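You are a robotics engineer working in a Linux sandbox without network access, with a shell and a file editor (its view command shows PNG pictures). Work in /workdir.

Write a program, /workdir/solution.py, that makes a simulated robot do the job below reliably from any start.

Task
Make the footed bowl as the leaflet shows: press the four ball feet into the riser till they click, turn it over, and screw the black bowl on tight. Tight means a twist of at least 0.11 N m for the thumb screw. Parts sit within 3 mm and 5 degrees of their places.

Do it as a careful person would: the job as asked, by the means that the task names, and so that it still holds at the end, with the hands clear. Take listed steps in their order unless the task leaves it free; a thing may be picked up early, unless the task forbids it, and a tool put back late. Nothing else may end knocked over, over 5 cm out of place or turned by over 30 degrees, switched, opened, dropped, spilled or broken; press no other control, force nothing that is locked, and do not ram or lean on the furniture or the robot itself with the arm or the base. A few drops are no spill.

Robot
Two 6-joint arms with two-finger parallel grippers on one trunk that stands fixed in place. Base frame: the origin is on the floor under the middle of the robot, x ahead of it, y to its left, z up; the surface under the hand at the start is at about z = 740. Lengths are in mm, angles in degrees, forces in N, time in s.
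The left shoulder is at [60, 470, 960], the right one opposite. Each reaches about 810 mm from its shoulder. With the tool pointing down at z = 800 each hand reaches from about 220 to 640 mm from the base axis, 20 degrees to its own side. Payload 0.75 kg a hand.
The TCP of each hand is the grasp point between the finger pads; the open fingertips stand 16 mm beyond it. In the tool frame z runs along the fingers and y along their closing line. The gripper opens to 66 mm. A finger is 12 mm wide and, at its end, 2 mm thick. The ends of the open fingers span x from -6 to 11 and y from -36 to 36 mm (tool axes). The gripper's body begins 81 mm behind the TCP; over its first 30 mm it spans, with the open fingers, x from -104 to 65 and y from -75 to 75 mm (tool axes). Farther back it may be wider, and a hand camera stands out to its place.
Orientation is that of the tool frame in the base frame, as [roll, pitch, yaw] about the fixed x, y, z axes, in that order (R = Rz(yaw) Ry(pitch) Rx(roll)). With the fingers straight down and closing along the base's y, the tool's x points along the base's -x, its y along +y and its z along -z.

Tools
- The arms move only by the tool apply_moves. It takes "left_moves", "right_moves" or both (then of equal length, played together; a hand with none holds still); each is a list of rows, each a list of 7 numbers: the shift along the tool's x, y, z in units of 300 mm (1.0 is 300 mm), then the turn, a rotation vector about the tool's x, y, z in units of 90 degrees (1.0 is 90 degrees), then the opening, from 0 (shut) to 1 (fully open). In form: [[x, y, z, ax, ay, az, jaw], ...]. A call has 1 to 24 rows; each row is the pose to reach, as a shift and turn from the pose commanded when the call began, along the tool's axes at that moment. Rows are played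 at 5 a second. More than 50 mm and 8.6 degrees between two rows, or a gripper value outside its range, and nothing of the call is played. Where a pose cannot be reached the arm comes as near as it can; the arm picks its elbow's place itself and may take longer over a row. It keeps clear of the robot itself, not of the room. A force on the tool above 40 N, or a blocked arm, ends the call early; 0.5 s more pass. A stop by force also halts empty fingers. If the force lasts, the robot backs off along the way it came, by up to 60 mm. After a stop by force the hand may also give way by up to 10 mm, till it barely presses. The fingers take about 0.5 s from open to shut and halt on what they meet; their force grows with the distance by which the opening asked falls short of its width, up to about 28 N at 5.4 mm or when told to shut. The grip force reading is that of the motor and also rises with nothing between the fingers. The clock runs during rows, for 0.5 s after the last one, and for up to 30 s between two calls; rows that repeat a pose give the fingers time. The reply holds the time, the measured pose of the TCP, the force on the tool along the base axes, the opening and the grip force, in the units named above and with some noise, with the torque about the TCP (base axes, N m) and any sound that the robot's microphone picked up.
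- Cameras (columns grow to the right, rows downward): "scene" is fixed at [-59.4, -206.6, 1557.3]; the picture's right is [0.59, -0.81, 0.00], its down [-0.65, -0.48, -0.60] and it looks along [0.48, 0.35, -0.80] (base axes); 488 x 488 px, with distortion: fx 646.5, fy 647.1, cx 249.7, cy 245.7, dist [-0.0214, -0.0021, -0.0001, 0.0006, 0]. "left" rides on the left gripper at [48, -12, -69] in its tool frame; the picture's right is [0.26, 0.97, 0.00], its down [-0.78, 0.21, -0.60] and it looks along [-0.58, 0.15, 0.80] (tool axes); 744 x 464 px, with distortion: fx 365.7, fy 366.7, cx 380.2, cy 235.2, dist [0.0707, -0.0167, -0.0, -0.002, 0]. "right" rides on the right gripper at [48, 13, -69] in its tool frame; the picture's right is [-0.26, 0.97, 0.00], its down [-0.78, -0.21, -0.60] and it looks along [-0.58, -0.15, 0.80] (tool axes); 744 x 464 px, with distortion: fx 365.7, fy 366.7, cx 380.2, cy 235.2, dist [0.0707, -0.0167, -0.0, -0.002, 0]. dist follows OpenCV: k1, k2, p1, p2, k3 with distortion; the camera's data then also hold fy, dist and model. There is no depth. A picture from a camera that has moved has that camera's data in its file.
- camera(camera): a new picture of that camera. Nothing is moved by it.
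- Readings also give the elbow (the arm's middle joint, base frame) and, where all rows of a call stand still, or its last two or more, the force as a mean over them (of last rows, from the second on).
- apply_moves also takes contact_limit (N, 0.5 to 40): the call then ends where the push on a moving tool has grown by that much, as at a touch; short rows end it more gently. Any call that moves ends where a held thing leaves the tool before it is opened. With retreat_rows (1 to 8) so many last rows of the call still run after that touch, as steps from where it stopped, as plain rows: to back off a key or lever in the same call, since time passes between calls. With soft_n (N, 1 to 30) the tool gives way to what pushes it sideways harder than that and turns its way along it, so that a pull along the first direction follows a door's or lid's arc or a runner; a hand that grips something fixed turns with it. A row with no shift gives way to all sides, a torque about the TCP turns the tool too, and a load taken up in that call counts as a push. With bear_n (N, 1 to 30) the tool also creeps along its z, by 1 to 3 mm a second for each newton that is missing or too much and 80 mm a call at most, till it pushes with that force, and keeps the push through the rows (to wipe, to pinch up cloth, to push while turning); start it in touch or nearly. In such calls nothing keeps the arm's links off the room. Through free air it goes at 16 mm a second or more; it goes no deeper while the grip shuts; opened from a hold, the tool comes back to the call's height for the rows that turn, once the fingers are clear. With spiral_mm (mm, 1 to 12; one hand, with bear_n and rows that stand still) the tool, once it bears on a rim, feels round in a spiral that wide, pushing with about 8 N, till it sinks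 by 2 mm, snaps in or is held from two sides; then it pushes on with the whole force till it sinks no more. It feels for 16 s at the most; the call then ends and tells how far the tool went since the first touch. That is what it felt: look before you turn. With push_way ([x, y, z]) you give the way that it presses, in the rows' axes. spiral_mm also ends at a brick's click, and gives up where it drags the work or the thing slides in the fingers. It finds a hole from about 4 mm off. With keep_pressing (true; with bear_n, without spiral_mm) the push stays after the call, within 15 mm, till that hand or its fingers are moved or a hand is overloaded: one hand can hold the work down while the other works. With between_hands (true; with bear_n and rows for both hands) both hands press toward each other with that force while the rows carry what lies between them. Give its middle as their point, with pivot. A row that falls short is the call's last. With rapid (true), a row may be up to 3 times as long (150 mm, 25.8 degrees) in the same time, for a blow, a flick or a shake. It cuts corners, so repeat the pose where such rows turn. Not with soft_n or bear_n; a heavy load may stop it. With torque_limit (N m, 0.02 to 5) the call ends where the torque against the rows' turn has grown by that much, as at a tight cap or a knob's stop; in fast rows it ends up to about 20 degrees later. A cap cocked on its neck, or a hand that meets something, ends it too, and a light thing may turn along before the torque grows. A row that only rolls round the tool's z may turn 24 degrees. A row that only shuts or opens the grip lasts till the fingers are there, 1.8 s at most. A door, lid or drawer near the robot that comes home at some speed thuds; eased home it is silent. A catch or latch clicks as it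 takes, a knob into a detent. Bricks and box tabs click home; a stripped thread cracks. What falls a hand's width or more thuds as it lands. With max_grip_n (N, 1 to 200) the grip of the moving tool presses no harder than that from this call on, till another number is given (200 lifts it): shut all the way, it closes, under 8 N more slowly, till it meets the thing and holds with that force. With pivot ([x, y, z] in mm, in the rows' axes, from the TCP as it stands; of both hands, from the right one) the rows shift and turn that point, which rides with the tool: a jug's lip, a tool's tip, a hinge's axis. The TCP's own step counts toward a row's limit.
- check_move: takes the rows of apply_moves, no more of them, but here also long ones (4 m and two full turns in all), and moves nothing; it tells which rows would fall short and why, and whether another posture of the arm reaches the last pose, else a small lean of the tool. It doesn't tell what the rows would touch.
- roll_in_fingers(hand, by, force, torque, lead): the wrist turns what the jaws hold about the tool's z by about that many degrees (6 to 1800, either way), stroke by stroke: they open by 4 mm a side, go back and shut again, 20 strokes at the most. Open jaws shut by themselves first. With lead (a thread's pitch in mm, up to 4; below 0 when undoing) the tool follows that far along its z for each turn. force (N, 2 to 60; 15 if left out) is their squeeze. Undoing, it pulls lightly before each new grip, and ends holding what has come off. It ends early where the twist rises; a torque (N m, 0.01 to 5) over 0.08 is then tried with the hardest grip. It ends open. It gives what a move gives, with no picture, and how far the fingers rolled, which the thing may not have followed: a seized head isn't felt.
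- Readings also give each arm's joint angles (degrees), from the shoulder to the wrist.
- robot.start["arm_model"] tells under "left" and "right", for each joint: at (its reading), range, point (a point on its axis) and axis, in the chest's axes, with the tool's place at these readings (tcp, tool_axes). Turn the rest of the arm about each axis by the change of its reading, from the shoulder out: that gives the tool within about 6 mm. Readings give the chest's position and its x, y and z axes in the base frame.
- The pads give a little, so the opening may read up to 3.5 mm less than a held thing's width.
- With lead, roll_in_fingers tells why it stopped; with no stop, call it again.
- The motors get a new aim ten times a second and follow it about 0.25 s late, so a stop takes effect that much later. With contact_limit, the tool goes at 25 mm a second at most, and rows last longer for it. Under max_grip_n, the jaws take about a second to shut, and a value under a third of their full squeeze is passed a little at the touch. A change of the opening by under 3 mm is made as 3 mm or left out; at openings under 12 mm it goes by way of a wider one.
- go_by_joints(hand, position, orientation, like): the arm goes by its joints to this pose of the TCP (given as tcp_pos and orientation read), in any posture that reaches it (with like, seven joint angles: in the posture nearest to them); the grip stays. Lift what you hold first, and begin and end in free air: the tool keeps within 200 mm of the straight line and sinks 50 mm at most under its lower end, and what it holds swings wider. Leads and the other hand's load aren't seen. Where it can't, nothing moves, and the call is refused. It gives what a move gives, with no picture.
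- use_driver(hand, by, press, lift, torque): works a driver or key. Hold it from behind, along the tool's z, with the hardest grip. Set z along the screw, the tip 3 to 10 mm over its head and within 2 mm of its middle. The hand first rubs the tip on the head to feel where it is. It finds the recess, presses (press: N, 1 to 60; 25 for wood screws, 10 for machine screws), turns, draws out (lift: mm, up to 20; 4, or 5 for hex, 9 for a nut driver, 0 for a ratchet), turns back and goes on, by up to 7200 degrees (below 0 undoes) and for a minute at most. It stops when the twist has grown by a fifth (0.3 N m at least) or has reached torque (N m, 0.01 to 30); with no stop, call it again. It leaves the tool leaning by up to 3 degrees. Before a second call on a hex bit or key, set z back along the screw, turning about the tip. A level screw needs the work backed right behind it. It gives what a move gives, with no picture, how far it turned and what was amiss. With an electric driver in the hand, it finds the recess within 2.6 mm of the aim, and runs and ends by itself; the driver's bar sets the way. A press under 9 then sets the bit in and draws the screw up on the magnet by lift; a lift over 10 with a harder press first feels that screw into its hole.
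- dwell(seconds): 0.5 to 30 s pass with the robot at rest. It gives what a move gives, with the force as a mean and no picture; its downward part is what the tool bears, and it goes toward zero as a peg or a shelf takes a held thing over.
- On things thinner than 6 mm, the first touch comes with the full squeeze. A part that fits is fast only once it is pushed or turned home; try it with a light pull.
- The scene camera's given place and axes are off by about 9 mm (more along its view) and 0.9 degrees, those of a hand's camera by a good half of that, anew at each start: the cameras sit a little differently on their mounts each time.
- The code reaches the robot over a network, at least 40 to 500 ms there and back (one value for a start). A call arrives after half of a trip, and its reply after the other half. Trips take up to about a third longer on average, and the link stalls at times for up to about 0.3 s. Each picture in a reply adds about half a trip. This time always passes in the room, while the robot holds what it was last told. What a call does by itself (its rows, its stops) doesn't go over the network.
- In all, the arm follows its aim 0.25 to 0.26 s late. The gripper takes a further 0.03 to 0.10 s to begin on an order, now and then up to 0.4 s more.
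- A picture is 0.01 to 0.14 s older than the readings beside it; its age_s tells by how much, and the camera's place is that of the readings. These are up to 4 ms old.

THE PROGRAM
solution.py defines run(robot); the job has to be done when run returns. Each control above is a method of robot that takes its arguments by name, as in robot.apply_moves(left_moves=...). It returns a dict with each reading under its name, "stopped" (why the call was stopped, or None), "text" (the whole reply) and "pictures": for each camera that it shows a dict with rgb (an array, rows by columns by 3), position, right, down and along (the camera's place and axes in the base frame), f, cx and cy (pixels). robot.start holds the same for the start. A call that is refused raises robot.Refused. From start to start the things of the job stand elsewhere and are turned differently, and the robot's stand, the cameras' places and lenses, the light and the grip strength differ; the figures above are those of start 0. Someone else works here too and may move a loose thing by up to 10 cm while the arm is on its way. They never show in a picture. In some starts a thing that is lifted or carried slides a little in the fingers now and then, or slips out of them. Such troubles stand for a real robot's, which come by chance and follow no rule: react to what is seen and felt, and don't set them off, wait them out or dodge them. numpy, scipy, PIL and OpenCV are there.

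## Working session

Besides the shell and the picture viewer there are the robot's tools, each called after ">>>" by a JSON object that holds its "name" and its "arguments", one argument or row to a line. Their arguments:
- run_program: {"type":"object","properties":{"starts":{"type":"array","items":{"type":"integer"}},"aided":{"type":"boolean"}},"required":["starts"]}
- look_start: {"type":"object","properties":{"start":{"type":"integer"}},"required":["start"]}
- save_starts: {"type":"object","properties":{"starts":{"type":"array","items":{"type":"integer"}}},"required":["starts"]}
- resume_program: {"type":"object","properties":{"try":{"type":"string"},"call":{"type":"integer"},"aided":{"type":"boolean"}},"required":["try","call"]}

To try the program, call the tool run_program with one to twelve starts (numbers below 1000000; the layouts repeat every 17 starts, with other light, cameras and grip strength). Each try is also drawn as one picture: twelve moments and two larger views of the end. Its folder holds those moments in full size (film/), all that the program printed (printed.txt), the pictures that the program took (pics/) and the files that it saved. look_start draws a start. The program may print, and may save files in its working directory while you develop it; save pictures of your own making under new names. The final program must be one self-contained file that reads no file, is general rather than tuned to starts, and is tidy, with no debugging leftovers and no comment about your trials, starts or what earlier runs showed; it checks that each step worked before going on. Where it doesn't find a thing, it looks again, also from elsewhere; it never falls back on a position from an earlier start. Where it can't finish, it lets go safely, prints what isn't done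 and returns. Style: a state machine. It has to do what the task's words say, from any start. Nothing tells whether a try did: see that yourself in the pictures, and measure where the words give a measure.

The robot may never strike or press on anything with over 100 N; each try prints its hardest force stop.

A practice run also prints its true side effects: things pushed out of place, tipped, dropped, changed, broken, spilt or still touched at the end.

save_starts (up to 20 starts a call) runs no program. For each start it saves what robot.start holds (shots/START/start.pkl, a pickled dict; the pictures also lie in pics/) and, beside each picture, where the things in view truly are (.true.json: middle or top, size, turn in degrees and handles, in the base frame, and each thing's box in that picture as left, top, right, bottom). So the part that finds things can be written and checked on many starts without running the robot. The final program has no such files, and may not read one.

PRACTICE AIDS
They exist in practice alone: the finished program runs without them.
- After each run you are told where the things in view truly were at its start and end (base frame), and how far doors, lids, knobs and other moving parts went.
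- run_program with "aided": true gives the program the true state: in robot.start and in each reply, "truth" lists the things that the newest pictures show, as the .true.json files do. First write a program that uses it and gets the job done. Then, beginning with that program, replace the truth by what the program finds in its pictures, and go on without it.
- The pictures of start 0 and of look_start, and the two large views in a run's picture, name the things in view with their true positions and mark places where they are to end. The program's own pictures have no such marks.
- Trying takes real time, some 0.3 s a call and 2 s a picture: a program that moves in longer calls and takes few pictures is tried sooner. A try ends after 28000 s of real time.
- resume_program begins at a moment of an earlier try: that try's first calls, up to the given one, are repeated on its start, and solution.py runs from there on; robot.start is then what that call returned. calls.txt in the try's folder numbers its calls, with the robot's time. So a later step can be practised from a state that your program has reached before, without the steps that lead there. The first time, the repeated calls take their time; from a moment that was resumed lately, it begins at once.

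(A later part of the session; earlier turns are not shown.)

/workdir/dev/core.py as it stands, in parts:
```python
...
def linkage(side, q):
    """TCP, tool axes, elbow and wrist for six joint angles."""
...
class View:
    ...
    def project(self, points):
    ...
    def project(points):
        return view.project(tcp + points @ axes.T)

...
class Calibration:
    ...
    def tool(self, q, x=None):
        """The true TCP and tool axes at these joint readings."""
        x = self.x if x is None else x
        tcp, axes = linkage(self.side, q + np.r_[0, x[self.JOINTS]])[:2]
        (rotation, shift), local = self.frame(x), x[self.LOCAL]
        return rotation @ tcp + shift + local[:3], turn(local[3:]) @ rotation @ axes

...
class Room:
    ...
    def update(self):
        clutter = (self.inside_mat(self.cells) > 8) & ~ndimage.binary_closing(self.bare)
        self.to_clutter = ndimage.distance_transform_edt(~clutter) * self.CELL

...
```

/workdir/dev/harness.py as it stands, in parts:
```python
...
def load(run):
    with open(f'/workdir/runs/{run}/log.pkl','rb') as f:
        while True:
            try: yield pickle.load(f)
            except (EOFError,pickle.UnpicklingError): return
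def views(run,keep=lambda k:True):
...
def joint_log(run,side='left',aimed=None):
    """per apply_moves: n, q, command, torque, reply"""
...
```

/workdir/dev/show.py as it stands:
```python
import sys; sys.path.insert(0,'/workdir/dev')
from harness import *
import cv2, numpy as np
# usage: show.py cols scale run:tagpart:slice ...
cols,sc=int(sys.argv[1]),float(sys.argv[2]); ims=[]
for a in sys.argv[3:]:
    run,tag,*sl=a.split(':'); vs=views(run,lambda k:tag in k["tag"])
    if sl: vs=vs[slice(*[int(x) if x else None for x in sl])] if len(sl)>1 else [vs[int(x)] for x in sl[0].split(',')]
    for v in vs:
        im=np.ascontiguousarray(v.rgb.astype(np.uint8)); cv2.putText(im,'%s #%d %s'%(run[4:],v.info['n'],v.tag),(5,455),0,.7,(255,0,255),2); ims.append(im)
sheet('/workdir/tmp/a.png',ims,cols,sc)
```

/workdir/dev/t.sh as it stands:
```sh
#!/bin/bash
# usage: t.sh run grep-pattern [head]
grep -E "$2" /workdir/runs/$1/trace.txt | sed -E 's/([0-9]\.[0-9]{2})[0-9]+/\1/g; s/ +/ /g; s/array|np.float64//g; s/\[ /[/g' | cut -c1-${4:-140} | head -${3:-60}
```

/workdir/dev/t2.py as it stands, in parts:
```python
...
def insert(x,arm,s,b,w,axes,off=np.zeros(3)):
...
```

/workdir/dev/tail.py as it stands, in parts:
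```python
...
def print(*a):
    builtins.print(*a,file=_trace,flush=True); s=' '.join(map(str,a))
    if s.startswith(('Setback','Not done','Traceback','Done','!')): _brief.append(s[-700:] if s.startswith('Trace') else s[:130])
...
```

```bash
cd /workdir; grep -n -m1 -B14 Traceback runs/034_start15/trace.txt | cut -c1-160; python3 - <<'E'
import sys; sys.path.insert(0,'/workdir/dev')
from harness import *
import numpy as np
np.set_printoptions(precision=2,suppress=True,linewidth=200)
L=[x for x in load('034_start15') if not x[0].startswith('note')]
for n,(name,k,r) in enumerate(L):
    if n>=300 and n<=317 and name!='camera':
        s='left' if 'left_moves' in k else 'right'
        print(n,name,s,len(k.get(s+'_moves',[])),np.array(k[s+'_moves'][0]) if s+'_moves' in k else '',r.get('refused') or (r['stopped'],np.array(r[s+'_joint angles']).round()))
E
```

```text
70-   screw (array([480.1, -78.1, 786.1]), array([-0. , -0.1,  1. ])) (np.float64(0.7935483870967742), True)
71--- CHECK_RISER #261 t510
72-riser [430.9 109.  767. ] 46.5 [ True False  True  True] True []
73--- TAKE_FOOT #264 t519
74-   raised 0.1
75-foot [561.5 -37.7 761.1] tilt 81 heading -88 right carry lean 36 gap 10.5 cost 2.4
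76-   held at [4.1 0.5 7.9] 23.1
77--- LAY_DOWN #281 t552
78-   lay at [310.   20.  761.1] cost 2.9 lean 30 tilt 84 heading -105
79--- TAKE_FOOT #287 t568
80-Setback in take_foot: a foot is not where it was
81--- RECOVER #293 t577
82--- SURVEY #293 t577
83-left 6 views 6 on grid 4 unseen 0 23
84:Traceback (most recent call last):
300 apply_moves left 18 [-0.01 -0.13 -0.03  0.01 -0.   -0.08  1.  ] (None, array([ 32.,  53.,   0.,  14.,  14., 104., 127.]))
302 apply_moves left 20 [-0.04 -0.13 -0.02 -0.01 -0.01 -0.01  1.  ] (None, array([ 32.,  52.,   0.,  17.,  14., 102., 127.]))
304 apply_moves left 24 [ 0.03 -0.12  0.    0.01 -0.01 -0.09  1.  ] (None, array([ 31.,  52.,   0.,  17.,  14., 102., 127.]))
305 apply_moves left 18 [ 0.02 -0.01 -0.   -0.   -0.01  0.07  1.  ] (None, array([ 31.,  52.,   0.,  18.,  14., 102., 127.]))
307 apply_moves left 24 [-0.    0.03 -0.    0.   -0.   -0.09  1.  ] (None, array([ 36.,  32.,   0.,  54.,   9.,  85., 175.]))
308 apply_moves left 20 [-0.07 -0.    0.03 -0.03 -0.02  0.01  1.  ] (None, array([ 70., -24.,   0., 107.,  -2.,  98., 118.]))
309 apply_moves right 24 [-0.08  0.2   0.03 -0.11 -0.05 -0.13  1.  ] row 1 steps farther than a row can; nothing moved
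310 apply_moves right 24 [-0.08  0.22  0.03 -0.12 -0.06 -0.14  1.  ] row 1 steps farther than a row can; nothing moved
311 apply_moves right 24 [-0.08  0.22  0.03 -0.12 -0.06 -0.14  1.  ] row 1 steps farther than a row can; nothing moved
312 apply_moves right 24 [-0.08  0.22  0.03 -0.12 -0.06 -0.14  1.  ] row 1 steps farther than a row can; nothing moved
313 apply_moves right 24 [-0.08  0.22  0.03 -0.12 -0.06 -0.14  1.  ] row 1 steps farther than a row can; nothing moved
314 apply_moves right 24 [-0.08  0.22  0.03 -0.12 -0.06 -0.14  1.  ] row 1 steps farther than a row can; nothing moved
315 apply_moves right 24 [-0.08  0.22  0.03 -0.12 -0.06 -0.14  1.  ] row 1 steps farther than a row can; nothing moved
```

```bash
cd /workdir; python3 - <<'E'
import sys; sys.path.insert(0,'/workdir/dev')
from harness import *
import numpy as np
np.set_printoptions(precision=0,suppress=True,linewidth=200)
rows=[]
for side in ('left','right'):
    for o in joint_log('034_start15',side):
        if 262<o['n']<309: rows.append((o['n'],side,len(o['k'][side+'_moves']),o['q'],o['c'],o['r']['text'][:0], [l for l in o['r']['text'].splitlines() if 'short' in l or 'reach' in l]))
for r in sorted(rows,key=lambda r:r[0]): print(r[0],r[1][0],r[2],r[3],r[4],str(r[6])[:130] if r[6] else '')
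E
python3 dev/show.py 3 0.6 034_start19:look_twice:6,7,8,9 034_start15:look_twice:-2,-1
```

```text
263 l 14 [47. 40. 60. -3. 92.  7.] [47. 39. 58. -3. 92.  7.] 
265 l 15 [  1.  -7. 102.  -0.  85.   1.] [ -0.  -9. 102.   0.  85.  -0.] 
266 r 24 [  35.   37.   64.  -12.   63. -103.] [  35.   36.   63.  -11.   63. -104.] 
267 r 12 [  47.   53.   50.  -15.   54. -142.] [  47.   52.   49.  -15.   55. -142.] 
269 r 24 [ 37.  42.  58.  16.  52. -49.] [ 37.  40.  58.  17.  52. -48.] 
270 r 6 [ 37.  51.  58.  18.  52. -45.] [ 36.  49.  58.  18.  52. -45.] 
272 r 12 [ 38.  46.  74.  27.  27. -42.] [ 38.  45.  73.  27.  27. -41.] 
274 r 7 [ 39.  53.  66.  25.  28. -39.] [ 39.  52.  64.  25.  28. -39.] 
276 r 6 [ 39.  57.  61.  24.  28. -38.] [ 39.  56.  60.  25.  28. -38.] 
277 r 2 [ 39.  57.  60.  24.  29. -37.] [ 39.  54.  60.  24.  28. -38.] 
278 r 2 [ 39.  57.  60.  25.  28. -39.] [ 39.  54.  61.  25.  28. -39.] 
279 r 3 [ 39.  57.  61.  25.  28. -39.] [ 39.  54.  61.  25.  28. -39.] 
281 r 7 [ 39.  52.  61.  22.  33. -35.] [ 39.  49.  60.  22.  33. -34.] 
282 r 24 [  69.   35.   93.  157.  -28. -135.] [  69.   34.   92.  156.  -27. -135.] 
283 r 2 [  69.   35.   93.  157.  -28. -135.] [  69.   34.   92.  156.  -27. -135.] 
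285 r 9 [  69.   41.   92.  151.  -22. -129.] [  68.   40.   92.  150.  -22. -128.] 
286 r 3 [  69.   41.   92.  150.  -22. -128.] [  68.   40.   92.  150.  -22. -128.] 
287 r 7 [  70.   33.   99.  152.  -24. -129.] [  70.   31.   98.  152.  -24. -129.] 
288 r 24 [  55.   24.   99.  130.   -1. -112.] [ -0.  -9. 102.  -0.  85.   0.] ["right hand out of reach, approached as far as the arm can: row 6 (row 6: the arm can't take that pose from this posture; short b
289 r 1 [  55.   24.   99.  128.   -1. -110.] [ -0.  -9. 102.  -0.  85.   0.] 
290 l 17 [49. 38. 68.  4. 81. 43.] [60. 44. 62.  5. 80. 48.] ['left hand out of reach, approached as far as the arm can: row 13 (row 13: the arm would meet the other arm; short by 33.0 mm and
292 l 8 [51. 30. 81. -3. 65. 49.] [65. 34. 78. -3. 65. 54.] 
294 l 10 [36. 16. 79. 10. 97. 37.] [44. 15. 82. 11. 92. 43.] 
296 l 19 [ 32.  50.  20.  13. 100. 127.] [ 39.  43.  37.  12.  89. 130.] 
298 l 15 [ 32.  53.  14.  14. 104. 127.] [25. 11. 88. 14. 84. 68.] ['left hand out of reach, approached as far as the arm can: row 1 (row 1: the arm is stretched; short by 19.0 mm and 2.0 degrees)'
300 l 18 [ 32.  53.  14.  14. 104. 127.] [ 59.  29.  59.   8.  77. 148.] ['left hand out of reach, approached as far as the arm can: row 1 (row 1: the arm is stretched; short by 40.0 mm and 7.0 degrees)'
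302 l 20 [ 31.  53.  16.  14. 103. 127.] [11. 21. 73. 12. 92. 55.] ['left hand out of reach, approached as far as the arm can: row 1 (row 1: the arm is stretched; short by 41.0 mm and 1.0 degrees)'
304 l 24 [ 31.  53.  16.  14. 103. 127.] [45. 35. 52.  7. 94. 43.] ['left hand out of reach, approached as far as the arm can: row 1 (row 1: the arm is stretched; short by 37.0 mm and 8.0 degrees)'
305 l 18 [ 31.  52.  18.  14. 102. 127.] [ 57.  22.  70.  -0.  86. -34.] ['left hand out of reach, approached as far as the arm can: row 1 (row 1: the arm is stretched; short by 7.0 mm and 5.0 degrees)']
307 l 24 [ 36.  32.  54.   9.  86. 175.] [ 32.  50.  29.  14. 102. 127.] ['left hand out of reach, approached as far as the arm can: row 7 (row 7: joint 6 at its end (1 is at the shoulder); short by 11.0
308 l 20 [ 71. -24. 107.  -2.  98. 118.] [ -0.  -9. 102.  -0.  85.  -0.] 
```

View /workdir/tmp/a.png

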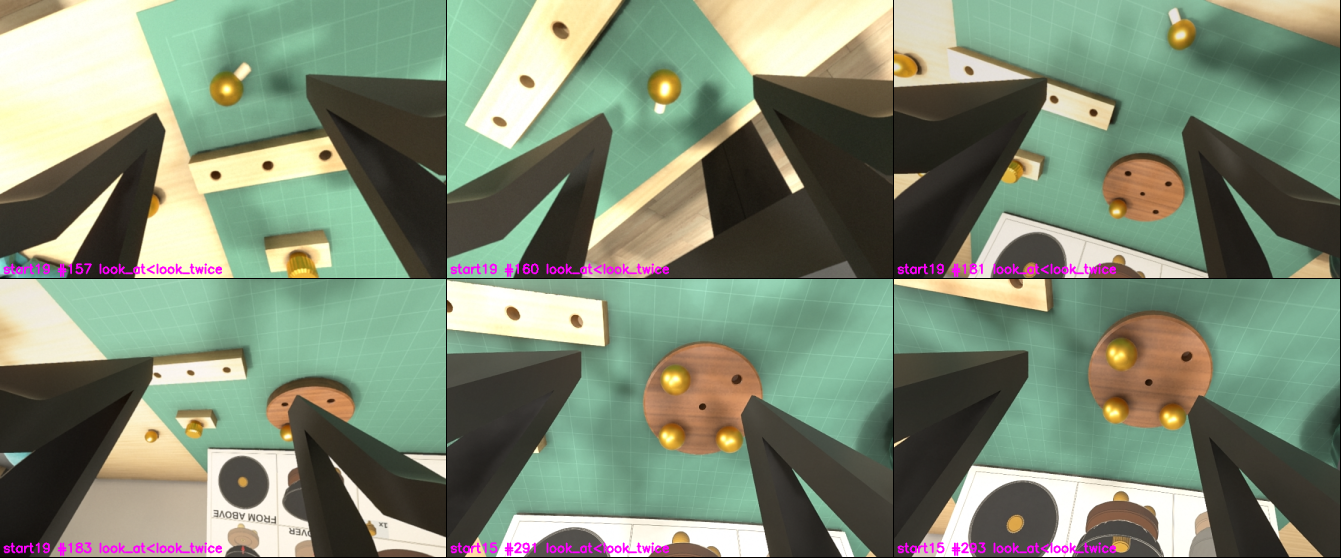

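```bash
cd /workdir; python3 - <<'E'
import sys,os; sys.path.insert(0,'/workdir/dev')
from harness import *
import numpy as np, re
np.set_printoptions(precision=0,suppress=True,linewidth=200)
for run in sorted(os.listdir('runs')):
    if run[:3] not in('034','030','028'): continue
    n=0; c=0; prev={}
    for name,k,r in load(run):
        if name.startswith('note') or name=='start': continue
        n+=1
        for l in (r.get('text') or '').splitlines():
            if 'out of reach' in l:
                c+=1; s=l.split()[0]
                if c<=3: print(run,n,s,np.delete(prev.get(s+'_joint angles'),2),np.delete(r[s+'_joint angles'],2),re.sub(r'.*as far as the arm can: ','',l)[:150])
        prev.update(r)
    if c: print(run,c)
E
```

```text
034_start15 288 right [  70.   33.   99.  152.  -24. -129.] [  55.   24.   99.  130.   -1. -112.] row 6 (row 6: the arm can't take that pose from this posture; short by 38.0 mm and 5.0 degrees)
034_start15 290 left [  0.  -8. 102.  -0.  85.   0.] [48. 38. 68.  4. 81. 42.] row 13 (row 13: the arm would meet the other arm; short by 33.0 mm and 1.0 degrees)
034_start15 298 left [ 32.  50.  21.  13. 100. 127.] [ 32.  52.  15.  14. 104. 127.] row 1 (row 1: the arm is stretched; short by 19.0 mm and 2.0 degrees)
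034_start15 8
```

```bash
cd /workdir; python3 - <<'E'
import sys; sys.path.insert(0,'/workdir/dev')
from harness import *
import numpy as np, core
from core import *
np.set_printoptions(precision=0,suppress=True,linewidth=200)
rows=[]
for side in ('left','right'):
    for o in joint_log('034_start19',side):
        if 170<o['n']<186: rows.append((o['n'],side,len(o['k'][side+'_moves']),o['q'],o['c'],o['r']['text'].splitlines()[0][:100]))
for r in sorted(rows,key=lambda r:r[0]): print(r[0],r[1][0],r[2],r[3],r[4],r[5])
for v in views('034_start19',lambda k:k['n'] in (181,183,237,239)):
    print(v.info['n'],v.pos,v.tool[0],v.tool[1][:,2]*57,v.on_grid,v.project(np.array([310,20,761.])))
E
dev/t.sh 034_start19 'pushed|in after|not in|hole|socket|in hand' 24
```

```text
171 r 21 [  63.   45.   68.    1.   60. -158.] [  63.   44.   66.    1.   61. -158.] time: 344.1
173 r 9 [  63.   50.   68.    1.   56. -157.] [  63.   49.   67.    1.   56. -157.] time: 347.0
174 r 2 [  63.   50.   67.    1.   57. -158.] [  62.   49.   66.    1.   56. -158.] time: 348.1
175 r 2 [  63.   50.   67.    1.   57. -158.] [  62.   49.   66.    1.   56. -158.] time: 349.3
176 r 3 [  63.   50.   67.    1.   56. -158.] [  62.   49.   66.    1.   56. -158.] time: 350.8
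177 r 7 [  63.   45.   69.    1.   60. -158.] [  63.   43.   68.    2.   61. -158.] time: 352.9
178 r 24 [ 22.  11.  91.  -0.  76. -55.] [ 22.   9.  91.   0.  77. -55.] time: 358.5
179 r 16 [  0.  -7. 102.  -1.  85.   0.] [ -0.  -9. 102.  -0.  85.   0.] time: 362.4
180 l 18 [55. 39. 60.  9. 78. 50.] [56. 43. 64. 11. 79. 48.] time: 366.8
182 l 11 [ 64.  23.  92. -14.  45.  40.] [65. 25. 96. -7. 46. 33.] time: 370.2
184 l 16 [ 46.  -2. 100. -10.  83. -39.] [ 45.   3.  99. -11.  87. -43.] time: 374.9
181 [300. -13. 988.] [345.  -9. 909.] [ -4.  -7. -56.] True [477.  57.]
183 [240.  31. 946.] [310.   5. 896.] [ 19. -12. -53.] True [453. -43.]
237 [337. -15. 994.] [335. -56. 913.] [ 16.   2. -55.] True [193.   2.]
239 [266.  17. 952.] [319. -37. 902.] [ 14. -16. -53.] True [ 506. -214.]
 in hand [4.1 -0.3 9.7] [5.7 -0.6 6.8] alpha 40.2 side -1.6 score 2.4
 socket [496.9 46.5 767. ] gap 34.7 cost 0.3
 hole [497. 45.5 767. ]
 in hand [3.2 -0.1 9.2] [5.2 -0.6 5.7] alpha 39.8 side -11.0 score 1.3
 in after 4 [1.3 0.8 -9.8]
 pushed 60 True [14.7 -10.4 33.5] [491.9 50.5 777.6]
```

```bash
cd /workdir; python3 - <<'E'
import sys; sys.path.insert(0,'/workdir/dev')
from harness import *
import numpy as np, core
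from core import *
np.set_printoptions(precision=1,suppress=True,linewidth=200)
for o in joint_log('034_start19','left'):
    if 98<o['n']<132:
        extra=[l for l in o['r']['text'].splitlines() if not l.startswith(('left_','right_','time','chest'))]
        print(o['n'],len(o['k']['left_moves']),o['q'].round(),o['c']-o['q'],linkage('left',o['q'])[0],o['F'].round(),' '.join(extra)[:150])
E
```

```text
99 2 [ 36.  46.  79.  51.  31. -99.] [ 0.  -0.7  0.6 -0.4  0.4 -0.1] [501.7  51.  797.9] [ 4. -5.  6.] left joints allow a turn about the tool's z of: [70.0, -270.0]
100 2 [ 36.  46.  79.  50.  31. -98.] [-0.  -0.5 -0.3 -0.3  0.6  0.3] [501.2  51.2 797.9] [ 2. -0.  6.] left joints allow a turn about the tool's z of: [70.0, -270.0]
101 2 [ 36.  46.  79.  49.  32. -98.] [-0.6 -0.3 -0.5 -0.7  0.3  0.5] [500.7  52.  797.8] [-0.  0.  5.] left joints allow a turn about the tool's z of: [70.0, -270.0]
102 2 [ 36.  47.  79.  49.  32. -98.] [-0.6 -1.  -0.2  0.6 -0.3 -0.7] [501.1  54.  792.1] [-3.  0.  3.] left joints allow a turn about the tool's z of: [70.0, -270.0]
103 2 [ 36.  47.  79.  51.  31. -99.] [ 0.2 -0.6  0.6  0.7 -0.2 -0.7] [502.5  53.5 790. ] [0. 2. 9.] left joints allow a turn about the tool's z of: [70.0, -270.0]
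104 2 [  36.   47.   79.   52.   31. -100.] [ 0.3 -0.3  0.3  0.2  0.2 -0.3] [502.6  53.6 790.1] [1. 2. 8.] left joints allow a turn about the tool's z of: [70.0, -270.0]
105 2 [ 36.  47.  80.  52.  31. -99.] [ 0.3 -1.   0.4 -0.   0.4 -0.2] [501.7  54.1 789.9] [ 4. -2.  5.] left joints allow a turn about the tool's z of: [70.0, -270.0]
106 2 [ 36.  47.  80.  52.  31. -99.] [ 0.4 -0.3  0.7 -0.5  0.5  0.1] [501.6  54.2 789.8] [ 5. -3.  7.] left joints allow a turn about the tool's z of: [70.0, -270.0]
107 2 [ 36.  47.  80.  52.  31. -99.] [ 0.3  0.1  0.9 -0.7  0.6  0.1] [501.5  54.3 789.6] [ 4. -3. 11.] left joints allow a turn about the tool's z of: [70.0, -270.0]
108 2 [ 36.  47.  80.  52.  31. -99.] [ 0.3  0.6  1.1 -0.2  0.6 -0.5] [500.8  54.8 789.7] [ 3. -2. 12.] left joints allow a turn about the tool's z of: [70.0, -270.0]
109 2 [  36.   47.   80.   52.   30. -100.] [ 0.3  0.9  1.1 -1.3  0.9  0.5] [500.7  55.1 789.7] [ 5. -4. 14.] left joints allow a turn about the tool's z of: [70.0, -270.0]
110 2 [ 36.  47.  80.  52.  30. -99.] [ 0.3  1.1  1.3 -1.1  1.   0.1] [500.3  55.7 789.4] [ 4. -2. 16.] left joints allow a turn about the tool's z of: [70.0, -270.0]
111 2 [ 36.  47.  80.  52.  30. -99.] [ 0.3  1.3  1.6 -1.4  1.1  0.1] [500.3  55.7 789.4] [ 8. -6. 17.] left joints allow a turn about the tool's z of: [70.0, -270.0]
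112 2 [ 36.  47.  80.  52.  30. -99.] [ 0.3  1.5  1.9 -1.6  1.1  0.1] [500.3  55.7 789.3] [ 7. -5. 19.] left joints allow a turn about the tool's z of: [70.0, -270.0]
113 2 [ 36.  47.  80.  52.  30. -99.] [ 0.3  1.7  2.2 -1.5  1.2 -0.1] [500.3  55.8 789.3] [ 8. -5. 19.] left joints allow a turn about the tool's z of: [70.0, -270.0]
114 2 [ 36.  47.  80.  52.  31. -99.] [ 0.3  1.8  2.5 -1.6  1.1 -0.1] [500.1  55.9 789.3] [ 8. -7. 22.] left joints allow a turn about the tool's z of: [70.0, -270.0]
115 2 [ 36.  46.  81.  52.  30. -99.] [ 0.3  2.2  2.5 -1.9  1.5 -0. ] [499.8  56.2 789.3] [10. -8. 22.] left joints allow a turn about the tool's z of: [70.0, -270.0]
116 2 [ 36.  46.  80.  52.  30. -99.] [ 0.3  2.3  2.9 -1.8  1.4 -0. ] [499.6  56.2 789.2] [10. -8. 25.] left joints allow a turn about the tool's z of: [70.0, -270.0]
117 2 [ 36.  46.  81.  52.  30. -99.] [ 0.3  2.5  3.2 -2.   1.4 -0. ] [499.6  56.3 789.2] [11. -9. 27.] left joints allow a turn about the tool's z of: [70.0, -270.0]
118 2 [ 36.  46.  81.  52.  30. -99.] [ 0.2  2.7  3.4 -2.3  1.6 -0. ] [499.4  56.4 789.1] [ 14. -11.  28.] left joints allow a turn about the tool's z of: [70.0, -270.0]
119 2 [ 36.  46.  81.  52.  30. -99.] [ 0.3  3.1  3.4 -2.5  1.7  0.1] [498.7  57.2 789.4] [ 13. -11.  28.] left joints allow a turn about the tool's z of: [70.0, -270.0]
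120 2 [ 36.  46.  81.  51.  31. -99.] [ 0.3  3.4  3.7 -2.1  1.4 -0.5] [497.7  57.9 789.3] [ 12. -10.  30.] left joints allow a turn about the tool's z of: [70.0, -270.0]
121 2 [ 36.  46.  81.  52.  31. -99.] [ 0.3  3.6  3.8 -2.5  1.4  0.1] [497.2  58.3 789.1] [11. -9. 32.] left joints allow a turn about the tool's z of: [70.0, -270.0]
122 2 [ 36.  46.  81.  52.  31. -99.] [ 0.3  3.8  4.2 -2.7  1.4 -0. ] [497.   58.3 788.9] [ 15. -10.  34.] left joints allow a turn about the tool's z of: [70.0, -270.0] heard: snap
123 4 [  36.   42.   77.   55.   29. -100.] [ 0.4  3.1  2.1 -2.5  2.   0.6] [527.4  38.7 864.1] [ 0.  0. -3.] left joints allow a turn about the tool's z of: [70.0, -270.0]
124 3 [  35.   41.   77.   56.   29. -100.] [ 0.5  3.4  2.2 -3.3  2.1  0.9] [528.9  37.5 869.5] [ 1. -1. -2.] left joints allow a turn about the tool's z of: [70.0, -270.0] heard: thud
125 9 [  33.   27.   84.   63.   28. -106.] [ 0.2  4.   1.  -5.8  2.8  3.7] [535.2  65.8 984.2] [ 4. -3. -1.] left joints allow a turn about the tool's z of: [70.0, -280.0]
126 23 [  43.   33.   58.   -8.   69. -138.] [ 1.2  5.5  1.4  0.5  1.9 -2.7] [503.4  93.2 987.5] [-4.  4. -1.] left joints allow a turn about the tool's z of: [30.0, -310.0]
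128 21 [ 32.  -3. 101. -11.  80. -52.] [ 0.6  6.3 -2.5 -2.1  4.7 -2.7] [ 374.2  317.1 1023.8] [ 2. -2.  1.] left joints allow a turn about the tool's z of: [120.0, -220.0]
130 8 [ 52.  -1.  99. -10.  84. -32.] [-0.7  6.1 -1.8  1.1  4.4 -4.8] [ 298.6  221.4 1023.7] [-1.  3. -1.] left joints allow a turn about the tool's z of: [140.0, -200.0]
```

```bash
cd /workdir; wc -l parts/*.py; cat parts/10_base.py; cat parts/40_arm.py
```

```text
   208 parts/10_base.py
   226 parts/20_view.py
   141 parts/30_things.py
   125 parts/32_riser.py
   168 parts/34_bowl.py
   342 parts/40_arm.py
   223 parts/50_room.py
  1101 parts/60_job.py
  2534 total
"""Build the footed bowl: feet into the riser, riser turned over, bowl screwed on.

Lengths are in mm and angles in degrees.  The hand cameras are calibrated on the
grid of the cutting mat and on the fingertips while the job runs, and every
grasp and fit is aimed by a fresh picture.
"""
import copy  #dev
import traceback  #dev
from contextlib import suppress
from dataclasses import dataclass
from enum import Enum, auto

import cv2
import numpy as np
from scipy import ndimage
from scipy.optimize import least_squares
from scipy.spatial.transform import Rotation

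# ---------------------------------------------------------------- dimensions

TABLE_Z = 740.0
MAT_Z = 749.0
GRID_PITCH = 20.0
BALL_R = 12.1
PIN_R = 4.0
PIN_END = 21.7                  # from the ball's middle to the end of its pin
RISER_R = 55.0
RISER_H = 18.0
RISER_CHAMFER = 1.0
SOCKET_RING = 38.0
SOCKET_R = 4.4
BORE_R = 3.4
SEATED = 11.0                   # from the riser's face to the middle of a fitted ball
STANDING_TOP = MAT_Z + BALL_R + SEATED + RISER_H
SEAT_DEPTH = 3.0
INSERT_R = 3.0                  # of the threaded hole in the seat
INSERT_DEPTH = 2.0              # under the riser's face
FOOT_R = 27.0                   # of the bowl's foot
BOWL_R = 68.0
BOWL_H = 50.0
BOWL_WALL = 2.3
BOWL_FLOOR = 46.0               # under its rim
BOWL_HOLE_R = 3.6
BOWL_ON_RISER = STANDING_TOP - SEAT_DEPTH + BOWL_H
HEAD_R = 13.0
HEAD_H = 14.0
SCREW_H = 34.0
SCREW_SHAPE = [[(11, 0), (13.2, 2.3), (13.2, 13.7), (11, 16)],   # head, collar and shank: radius, depth under the top
               [(8.7, 16), (8.7, 22.4)], [(2.8, 22.4), (2.8, 33.3), (2.2, 34)]]
COLLAR_DEPTH = 22.4             # of the collar's face, under the head's top
SCREW_TOP = 787.0               # of its head, in its holder
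HOLDER_HOLE_R = 3.3
SCREW_SET = BOWL_ON_RISER - BOWL_FLOOR + 27.0   # the same, set in the riser
SCREW_TRAVEL = 6.0              # from there till it is tight

SHOULDER = {"left": np.array([60.0, 470.0, 960.0]), "right": np.array([60.0, -470.0, 960.0])}
HANDED = {"left": -1.0, "right": 1.0}
UPPER_ARM = np.array([60.0, 0.0, 300.0])
FOREARM = 299.7
HAND = 199.7
JOINT_LOW = np.array([-170.0, -100.0, 32.0, -170.0, -100.0, -170.0])
JOINT_HIGH = np.array([170.0, 66.0, 172.0, 170.0, 121.0, 170.0])
JOINT_RESERVE = np.array([2.0, 2.0, 7.0, 2.0, 2.0, 2.0])        # beyond these, for the small moves at the work
FULL_OPEN = 66.0
UP = np.array([0.0, 0.0, 1.0])


class Setback(Exception):
    """A step did not work; it may be tried again."""


# ------------------------------------------------------------------ geometry

def rot_x(angle):
    c, s = np.cos(np.radians(angle)), np.sin(np.radians(angle))
    return np.array([[1, 0, 0], [0, c, -s], [0, s, c]])


def rot_y(angle):
    c, s = np.cos(np.radians(angle)), np.sin(np.radians(angle))
    return np.array([[c, 0, s], [0, 1, 0], [-s, 0, c]])


def rot_z(angle):
    c, s = np.cos(np.radians(angle)), np.sin(np.radians(angle))
    return np.array([[c, -s, 0], [s, c, 0], [0, 0, 1]])


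def turn(vector):
    """The rotation matrix of a rotation vector."""
    return cv2.Rodrigues(np.radians(np.asarray(vector, float)))[0]


def turn_of(matrix):
    """The rotation vector of a rotation matrix."""
    return Rotation.from_matrix(matrix).as_rotvec(degrees=True)


def length(v):
    return np.linalg.norm(v, axis=-1)


def span(a, b):
    """The level distance between points."""
    return length((a - b)[..., :2])


def unit(v):
    v = np.asarray(v, float)
    return v / np.maximum(length(v), 1e-12)[..., None]


def angle_between(a, b):
    return np.degrees(np.arccos(np.clip(np.sum(unit(a) * unit(b), -1), -1, 1)))


def swing(a, b):
    """The smallest rotation that takes direction a to direction b."""
    return turn(unit(np.cross(a, b)) * angle_between(a, b))


def bearing(v):
    return np.degrees(np.arctan2(v[1], v[0]))


def level(heading):
    """The level unit vector(s) with that heading."""
    a = np.radians(heading)
    return np.stack([np.cos(a), np.sin(a), np.zeros_like(a)], -1)


def at_height(point, z):
    return np.array([point[0], point[1], z], float)


def across(axis):
    """Two unit vectors at right angles to an axis and to each other."""
    u = unit(np.cross(axis, [1.0, 0, 0] if abs(axis[0]) < 0.8 else [0, 1.0, 0]))
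    return u, np.cross(axis, u)


def ring(axis, count):
    """Unit vectors evenly spread round an axis."""
    u, v = across(unit(axis))
    a = np.arange(count)[:, None] * 2 * np.pi / count
    return np.cos(a) * u + np.sin(a) * v


def tool_axes(heading, lean=0.0, roll=0.0):
    """Fingers down, leaning toward the heading; with no roll the camera is on the low side."""
    return rot_z(heading) @ rot_y(180 - lean) @ rot_z(roll)


# ---------------------------------------------------------------- kinematics

def linkage(side, q):
    """TCP, tool axes, elbow and wrist for six joint angles."""
    s = HANDED[side]
    waist = rot_z(s * q[0])
    elbow = SHOULDER[side] + waist @ rot_y(q[1]) @ UPPER_ARM
    fore = waist @ rot_y(q[1] + q[2] - 90)
    wrist = elbow + FOREARM * fore[:, 0]
    axes = fore @ rot_x(s * q[3]) @ rot_y(q[4]) @ rot_x(s * q[5]) @ rot_y(90)
    return wrist + HAND * axes[:, 2], axes, elbow, wrist


def jacobian(side, q):
    """Shift (mm) and turn (degrees) of the TCP for a degree of each joint."""
    s = HANDED[side]
    tcp, axes, elbow, wrist = linkage(side, q)
    waist = rot_z(s * q[0])
    fore = waist @ rot_y(q[1] + q[2] - 90) @ rot_x(s * q[3])
    hinges = np.array([s * UP, waist[:, 1], waist[:, 1], s * fore[:, 0], fore[:, 1], s * axes[:, 2]])
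    points = np.array([SHOULDER[side], SHOULDER[side], elbow, wrist, wrist, wrist])
    return np.vstack([np.radians(np.cross(hinges, tcp - points).T), hinges.T])


def postures(side, tcp, axes):
    """The elbow-up joint angles, wrist bent either way, that reach a pose."""
    s = HANDED[side]
    wrist = tcp - HAND * axes[:, 2] - SHOULDER[side]
    upper, far = length(UPPER_ARM), length(wrist)
    if not 60 < far < upper + FOREARM:
        return []
    offset = np.degrees(np.arctan2(UPPER_ARM[0], UPPER_ARM[2]))
    lift = np.arccos((upper ** 2 + far ** 2 - FOREARM ** 2) / (2 * upper * far))
    fold = np.arccos((upper ** 2 + FOREARM ** 2 - far ** 2) / (2 * upper * FOREARM))
    heading = bearing(wrist)
    q2 = np.degrees(np.arctan2(length(wrist[:2]), wrist[2]) - lift) - offset
    q3 = 180 - np.degrees(fold) + offset
    m = (rot_z(heading) @ rot_y(q2 + q3 - 90)).T @ axes @ rot_y(-90)
    return [np.array([s * heading, q2, q3,
                      s * np.degrees(np.arctan2(b * m[1, 0], -b * m[2, 0])),
                      b * np.degrees(np.arccos(np.clip(m[0, 0], -1, 1))),
                      s * np.degrees(np.arctan2(b * m[0, 1], b * m[0, 2]))]) for b in (1, -1)]


def joints_at(side, tcp, axes, near):
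    """The joint angles of a pose that lies close to that of the angles `near`."""
    weight = np.array([1, 1, 1, 3, 3, 3.0])
    q = np.array(near, float)
    for _ in range(3):
        p, r = linkage(side, q)[:2]
        miss = np.r_[tcp - p, turn_of(axes @ r.T)] * weight
        j = jacobian(side, q) * weight[:, None]
        q += np.linalg.solve(j.T @ j + 0.01 * np.eye(6), j.T @ miss)
    return q


# ---------------------------------------------------------------------- arms

class Calibration:
    """A Kalman filter for the errors between an arm's readings and its true pose."""

    JOINTS, TILT, MOUNT, AIM = slice(0, 5), slice(5, 7), slice(7, 10), slice(10, 13)
    HEADING, ORIGIN, LIFT, LOCAL = 13, slice(14, 16), 16, slice(17, 23)
    LOCAL_SIZE = np.array([0.6, 0.6, 0.6, 0.12, 0.12, 0.12])

    def __init__(self, side, mount, aim):
        self.side, self.mount, self.aim = side, mount, aim
        self.x = np.zeros(23)
        self.spread = np.diag(np.r_[0.7, 0.7, 3, 3, 3, 0.5, 0.5, 5, 5, 5, 0.5, 0.5, 0.5,
                                    3, 30, 30, 3, self.LOCAL_SIZE] ** 2)
        self.grid_fits = 0
        self.finger_fits = 0
        self.settled = False
        self.border = -180.0
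        self.last = None

    def frame(self, x):
        """The rotation and shift from the arm's own frame to that of the mat's grid."""
        root, pivot, back = SHOULDER[self.side], np.array([400.0, 0, 0]), rot_z(-x[self.HEADING])
        rotation = back @ turn([*x[self.TILT], 0])
        return rotation, pivot + back @ (root - pivot) - rotation @ root + [*-x[self.ORIGIN], x[self.LIFT]]

    def tool(self, q, x=None):
        """The true TCP and tool axes at these joint readings."""
        x = self.x if x is None else x
        tcp, axes = linkage(self.side, q + np.r_[0, x[self.JOINTS]])[:2]
        (rotation, shift), local = self.frame(x), x[self.LOCAL]
        return rotation @ tcp + shift + local[:3], turn(local[3:]) @ rotation @ axes

    def camera(self, q, x=None):
        x = self.x if x is None else x
        tcp, axes = self.tool(q, x)
        axes = axes @ turn(x[self.AIM])
        return tcp + axes @ (self.mount + x[self.MOUNT]), axes @ self.aim

    def postures(self, tcp, axes, reserve=0.0):
        """The joint readings within the joints' ranges at which the tool truly has this pose."""
        (rotation, shift), local = self.frame(self.x), self.x[self.LOCAL]
        found = postures(self.side, rotation.T @ (tcp - shift - local[:3]), rotation.T @ turn(local[3:]).T @ axes)
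        found = [q - np.r_[0, self.x[self.JOINTS]] for q in found]
        return [q for q in found if np.all(q > JOINT_LOW - reserve) and np.all(q < JOINT_HIGH + reserve)]

    def learn(self, slopes, change, left):
        """Take in that quantities with these slopes changed so, and have this covariance left."""
        before = slopes @ self.spread @ slopes.T
        gain = self.spread @ slopes.T @ np.linalg.inv(before)
        self.x = self.x + gain @ change
        self.spread = self.spread - gain @ (before - left) @ gain.T

    def fade(self, q):
        """Errors that belong to one posture fade as the arm leaves it."""
        keep = np.ones(len(self.x))
        keep[self.LOCAL] = 0.9 * np.exp(-length(q - (q if self.last is None else self.last)) / 40)
        self.x = self.x * keep
        self.spread = self.spread * np.outer(keep, keep)
        self.spread[self.LOCAL, self.LOCAL] += np.diag((1 - keep[self.LOCAL] ** 2) * self.LOCAL_SIZE ** 2)
        self.last = q

    def loosen(self):
        """Allow that the mat has slid a little."""
        self.spread[self.ORIGIN, self.ORIGIN] += 3.0 ** 2 * np.eye(2)
        self.spread[self.HEADING, self.HEADING] += 0.7 ** 2

    def see_fingers(self, view, q, width):
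        view.pos, view.axes = self.camera(q)
        tcp, axes = self.tool(q)
        shift = fit_fingertips(view, tcp, axes, width)
        if shift is None:
            return
        slopes = np.eye(len(self.x))[self.MOUNT]
        before = slopes @ self.spread @ slopes.T
        if shift @ np.linalg.solve(before + np.eye(3), shift) < 25:
            left = np.linalg.inv(np.linalg.inv(before) + np.eye(3) / 0.6 ** 2)
            self.learn(slopes, left @ shift / 0.6 ** 2, left)
            self.finger_fits += 1

    def see_grid(self, view, q):
        view.pos, view.axes = self.camera(q)
        lines = grid_lines(view, self.border)
        if lines is None or (self.grid_fits == 0 and len(lines[0]) < 600):
            return False
        if self.grid_fits == 0:
            self.x[self.HEADING] += grid_heading(view, lines)
        pos, axes = self.camera(q)
        slopes = np.zeros((6, len(self.x)))
        for k, step in enumerate(0.05 * np.eye(len(self.x))):
            p, r = self.camera(q, self.x + step)
            slopes[:, k] = np.r_[p - pos, turn_of(r @ axes.T)] / 0.05
        if not self.settled:
            self.spread[self.ORIGIN, self.ORIGIN] += 30.0 ** 2 * np.eye(2)
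        fit = fit_grid(lines, pos - MAT_Z * UP, axes, slopes @ self.spread @ slopes.T)
        if fit is None:
            return False
        self.learn(slopes, *fit)
        for _ in range(2):
            p, r = self.camera(q)
            rest = np.r_[pos + fit[0][:3] - p, turn_of(turn(fit[0][3:]) @ axes @ r.T)]
            self.learn(slopes, rest, slopes @ self.spread @ slopes.T)
        self.grid_fits += 1
        return True


class Arm:
    """One arm: its readings, its camera, and moves that allow for sag and friction."""

    HEAVY_POINT = np.array([-6.0, 0, -123])
    SAG = np.array([0, 2.89, 1.45, 11.1, 6.2, 108])               # degrees for each metre of its lever
    STIFFNESS = np.array([1.35, 4.6, 4.0, 1.15, 1.6, 0.5])        # N m for each degree
    FRICTION = np.array([0.35, -0.05, 0.31, 0.08, 0.1, 0.33])     # degrees
    LOAD_FRICTION = np.array([0, 0.54, 0.2, 0, 0, 0])

    def __init__(self, robot, side, readings):
        self.robot, self.side, self.readings = robot, side, readings
        view = View(robot.start["pictures"][side])
        tcp, axes = self.read_pose()
        self.cal = Calibration(side, axes.T @ (view.pos - tcp), axes.T @ view.axes)
        self.aimed = self.q - self.sag(self.q)
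        self.goal, self.way = self.q, np.zeros(6)
        self.opening = min(self.width, FULL_OPEN)
        self.astray, self.clicked = False, False
        free = np.pad(~finger_mask(view, tcp, axes, FULL_OPEN), 1).astype(np.uint8)
        self.blank, self.window = view, cv2.distanceTransform(free, cv2.DIST_L2, 3)[1:-1, 1:-1]

    def reading(self, name):
        return np.array(self.readings[self.side + "_" + name], float)

    def read_pose(self):
        roll, pitch, yaw = self.reading("orientation")
        return self.reading("tcp_pos"), rot_z(yaw) @ rot_y(pitch) @ rot_x(roll)

    @property
    def q(self):
        return joints_at(self.side, *self.read_pose(), np.delete(self.reading("joint angles"), 2))

    @property
    def width(self):
        return float(self.reading("width"))

    def pose(self):
        return self.cal.tool(self.q)

    def look(self):
        """A picture from the hand camera, with the camera's true pose."""
        view = View(self.robot.camera(camera=self.side)["pictures"][self.side])
        axes = view.axes @ self.cal.aim.T
        q = joints_at(self.side, view.pos - axes @ self.cal.mount, axes, self.q)
        if self.cal.finger_fits < 4 and self.width > 60:
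            self.cal.see_fingers(view, q, self.width)
        view.q, (view.pos, view.axes) = q, self.cal.camera(q)
        view.fingers = finger_mask(view, *self.cal.tool(q), self.width)
        self.place(view)
        return view

    def place(self, view):
        """Give a picture its camera's true pose, learning from the grid in it."""
        self.cal.fade(view.q)
        view.on_grid = self.cal.see_grid(view, view.q)
        view.pos, view.axes = self.cal.camera(view.q)
        view.tool = self.cal.tool(view.q)

    def would_show(self, q, points):
        """Which points a picture from a posture would show well."""
        view = self.blank
        view.pos, view.axes = self.cal.camera(q)
        return (sample(self.window, view.project(points)) > 20) & (length(points - view.pos) < 1.5 * (view.pos[2] - MAT_Z))

    def slopes(self, q, point):
        """How a point of the tool shifts, in the arm's own frame, for a degree of each joint."""
        j = jacobian(self.side, q)
        return j[:3] + np.radians(np.cross(j[3:].T, linkage(self.side, q)[1] @ point)).T

    def sag(self, q):
        """How far the joints come to rest beyond their command, friction aside."""
        return -np.degrees(self.slopes(q, self.HEAVY_POINT)[2]) / 1000 * self.SAG

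    def command_for(self, q, push=0.0, point=np.zeros(3)):
        """The command that brings the joints to q, each moving its present way, while a point presses down."""
        lag = self.sag(q) + push * np.degrees(self.slopes(q, point)[2]) / 1000 / self.STIFFNESS
        friction = np.maximum(self.FRICTION + self.LOAD_FRICTION * np.abs(lag), 0.08)
        return q - lag + self.way * friction

    def send(self, commands, **options):
        """Play joint commands as rows of tool poses."""
        tcp, axes = linkage(self.side, self.aimed)[:2]
        rows = []
        for command in commands:
            p, r = linkage(self.side, command)[:2]
            rows.append([*(axes.T @ (p - tcp) / 300), *(turn_of(axes.T @ r) / 90), self.opening / FULL_OPEN])
        reply = self.robot.apply_moves(**{self.side + "_moves": np.array(rows).tolist()}, **options)
        self.aimed = commands[-1]
        self.take(reply)

    def take(self, reply):
        self.readings.update(reply)
        self.clicked |= any(line.startswith("heard") and ("snap" in line or "click" in line)
                            for line in reply["text"].splitlines())
        if reply["stopped"]:
            self.astray = True
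            raise Setback(reply["stopped"])

    def follow(self, path, pace=30.0, push=0.0):
        """Move through joint angles at `pace` mm a row, easing out at the end, pressing down with `push`."""
        path = np.vstack([self.q, path])
        steps = np.diff(path, axis=0)
        moves = [jacobian(self.side, q) @ step for q, step in zip(path, steps)]
        cost = [max(length(m[:3]) / pace, length(m[3:]) / min(6.0, pace / 3), np.abs(s).max() / 12, 1e-6)
                for m, s in zip(moves, steps)]
        marks = np.r_[0, np.cumsum(cost)]
        tail = np.array([0.9, 0.35, 0.1, 0.0])
        body = np.linspace(marks[-1], 0.9, max(int(np.ceil(marks[-1] - 0.9)), 0) + 1)[1:-1]
        commands, last = [], path[0]
        for left in np.r_[body, tail[tail < 0.8 * marks[-1]]]:
            q = np.array([np.interp(marks[-1] - left, marks, joint) for joint in path.T])
            moving = np.abs(q - last) > 0.04
            self.way = np.where(moving, np.sign(q - last), self.way)
            last = np.where(moving, q, last)
            commands.append(self.command_for(q, push))
        self.goal = last
        commands = self.spaced(commands + commands[-1:])
        for k in range(0, len(commands), 24):
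            self.send(commands[k:k + 24])

    def glide(self, tcp, axes, pace=15.0):
        """Move the tool straight to a pose."""
        self.follow(self.line_to((tcp, axes)), pace)

    def shift(self, by, pace=15.0):
        tcp, axes = self.pose()
        self.glide(tcp + by, axes, pace)

    def back_off(self, distance, ways):
        """Move the tool along the first of these ways that the arm can go."""
        tcp, axes = self.pose()
        paths = [path for way in ways if (path := line_path(self, self.q, (tcp + distance * way, axes)))]
        if paths:
            self.follow(paths[0], 15.0)

    def line_to(self, *poses):
        path = line_path(self, self.q, *poses)
        if path is None:
            raise Setback("a pose is out of the arm's reach")
        return path

    def where(self, point):
        """The place of a point that is given in the tool's frame."""
        tcp, axes = self.pose()
        return tcp + axes @ point

    def step(self, q, push=0.0, point=np.zeros(3), rows=1):
        """A small move toward joint angles; only joints with some way to go change their way."""
        self.way = np.where(np.abs(q - self.goal) > 0.03, np.sign(q - self.goal), self.way)
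        self.goal = np.where(np.abs(q - self.goal) > 0.03, q, self.goal)
        command = self.command_for(q, push, point)
        self.send(self.spaced([(self.aimed + command) / 2] + [command] * rows))

    def twist(self, by, pace=20.0, rest=0):
        """Turn the last joint alone, clockwise about the way the fingers point; gives the torque against that."""
        change = np.r_[np.zeros(5), HANDED[self.side] * by]
        parts = int(abs(by) / pace) + 1
        self.send([self.aimed + change * min(k + 1, parts) / parts for k in range(parts + rest)])
        self.goal, self.way[5] = self.goal + change, np.sign(change[5])
        return -self.reading("moment") @ self.read_pose()[1][:, 2]

    def wrist_shift(self, q, point, shift):
        """The turn of the two light wrist joints that shifts a point of the tool sideways."""
        j = (self.cal.frame(self.cal.x)[0] @ self.slopes(q, point))[:2, 3:5]
        return np.r_[0, 0, 0, np.linalg.solve(j.T @ j + 0.1 * np.eye(2), j.T @ shift[:2]), 0]

    def spaced(self, commands):
        """The commands with more put between any two that are too far apart for a row."""
        out, last = [], self.aimed
        for command in commands:
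            (p, r), (p0, r0) = linkage(self.side, command)[:2], linkage(self.side, last)[:2]
            parts = int(max(length(p - p0) / 45, length(turn_of(r @ r0.T)) / 8)) + 1
            out += [last + (command - last) * (k + 1) / parts for k in range(parts)]
            last = command
        return out

    def resync(self):
        """Make the commanded pose known again after a call that moved it by itself."""
        self.way = np.zeros(6)
        command = self.command_for(self.q)
        tcp, axes = linkage(self.side, command)[:2]
        orientation = Rotation.from_matrix(axes).as_euler("xyz", degrees=True)
        self.take(self.robot.go_by_joints(hand=self.side, position=tcp.tolist(), orientation=orientation.tolist(),
                                          like=np.insert(command, 2, 0).tolist()))
        self.aimed, self.astray = command, False

    def grip(self, opening, rows=2):
        self.opening = opening
        self.send([self.aimed] * rows)

    def shut_on(self, name, least, most):
        """Shut the fingers, and see by their opening that they have the thing."""
        self.grip(0, 3)
        if not least < self.width < most:
            raise Setback("the fingers missed the " + name)


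class Feeler:
    """Small, soft moves of a held thing's tip, kept on their aim by the light wrist joints."""

    def __init__(self, arm, axes, tip):
        self.arm, self.axes, self.tip = arm, axes, tip
        self.trim = np.zeros(6)

    def place(self):
        return self.arm.where(self.tip)

    def goal_for(self, target):
        return self.arm.line_to((target - self.axes @ self.tip, self.axes))[-1] + self.trim

    def aim(self, target, push=0.0):
        self.arm.step(self.goal_for(target), push, self.tip)
        self.trim += 0.8 * self.arm.wrist_shift(self.arm.q, self.tip, target - self.place())

    def circle(self, middle, step):
        """One step of a spiral round a place, bearing lightly on what lies under the tip."""
        target = middle + 0.72 * np.sqrt(step) * level(175 * np.sqrt(step))
        self.aim(at_height(target, min(middle[2] - 2, self.place()[2] - 1.5)), 2)

    def feel_in(self, mouth, depth):
        """Lower the tip onto a hole and feel round for it; true once it has sunk that deep."""
        for height in (6, 4, 2.5, 2, 0.5, -1):
            self.aim(mouth + height * UP)
        for step in range(5):
            self.circle(mouth, step)
            while mouth[2] - 12 < (height := self.place()[2]) < mouth[2] - 3:
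                self.aim(at_height(mouth, height - 2), 3)
                if height - self.place()[2] < 0.5:
                    break
            if self.place()[2] < mouth[2] - depth:
                print("   in after", step, self.place() - mouth)  #dev
                return True
        print("   not in", self.place() - mouth)  #dev
        return False
```

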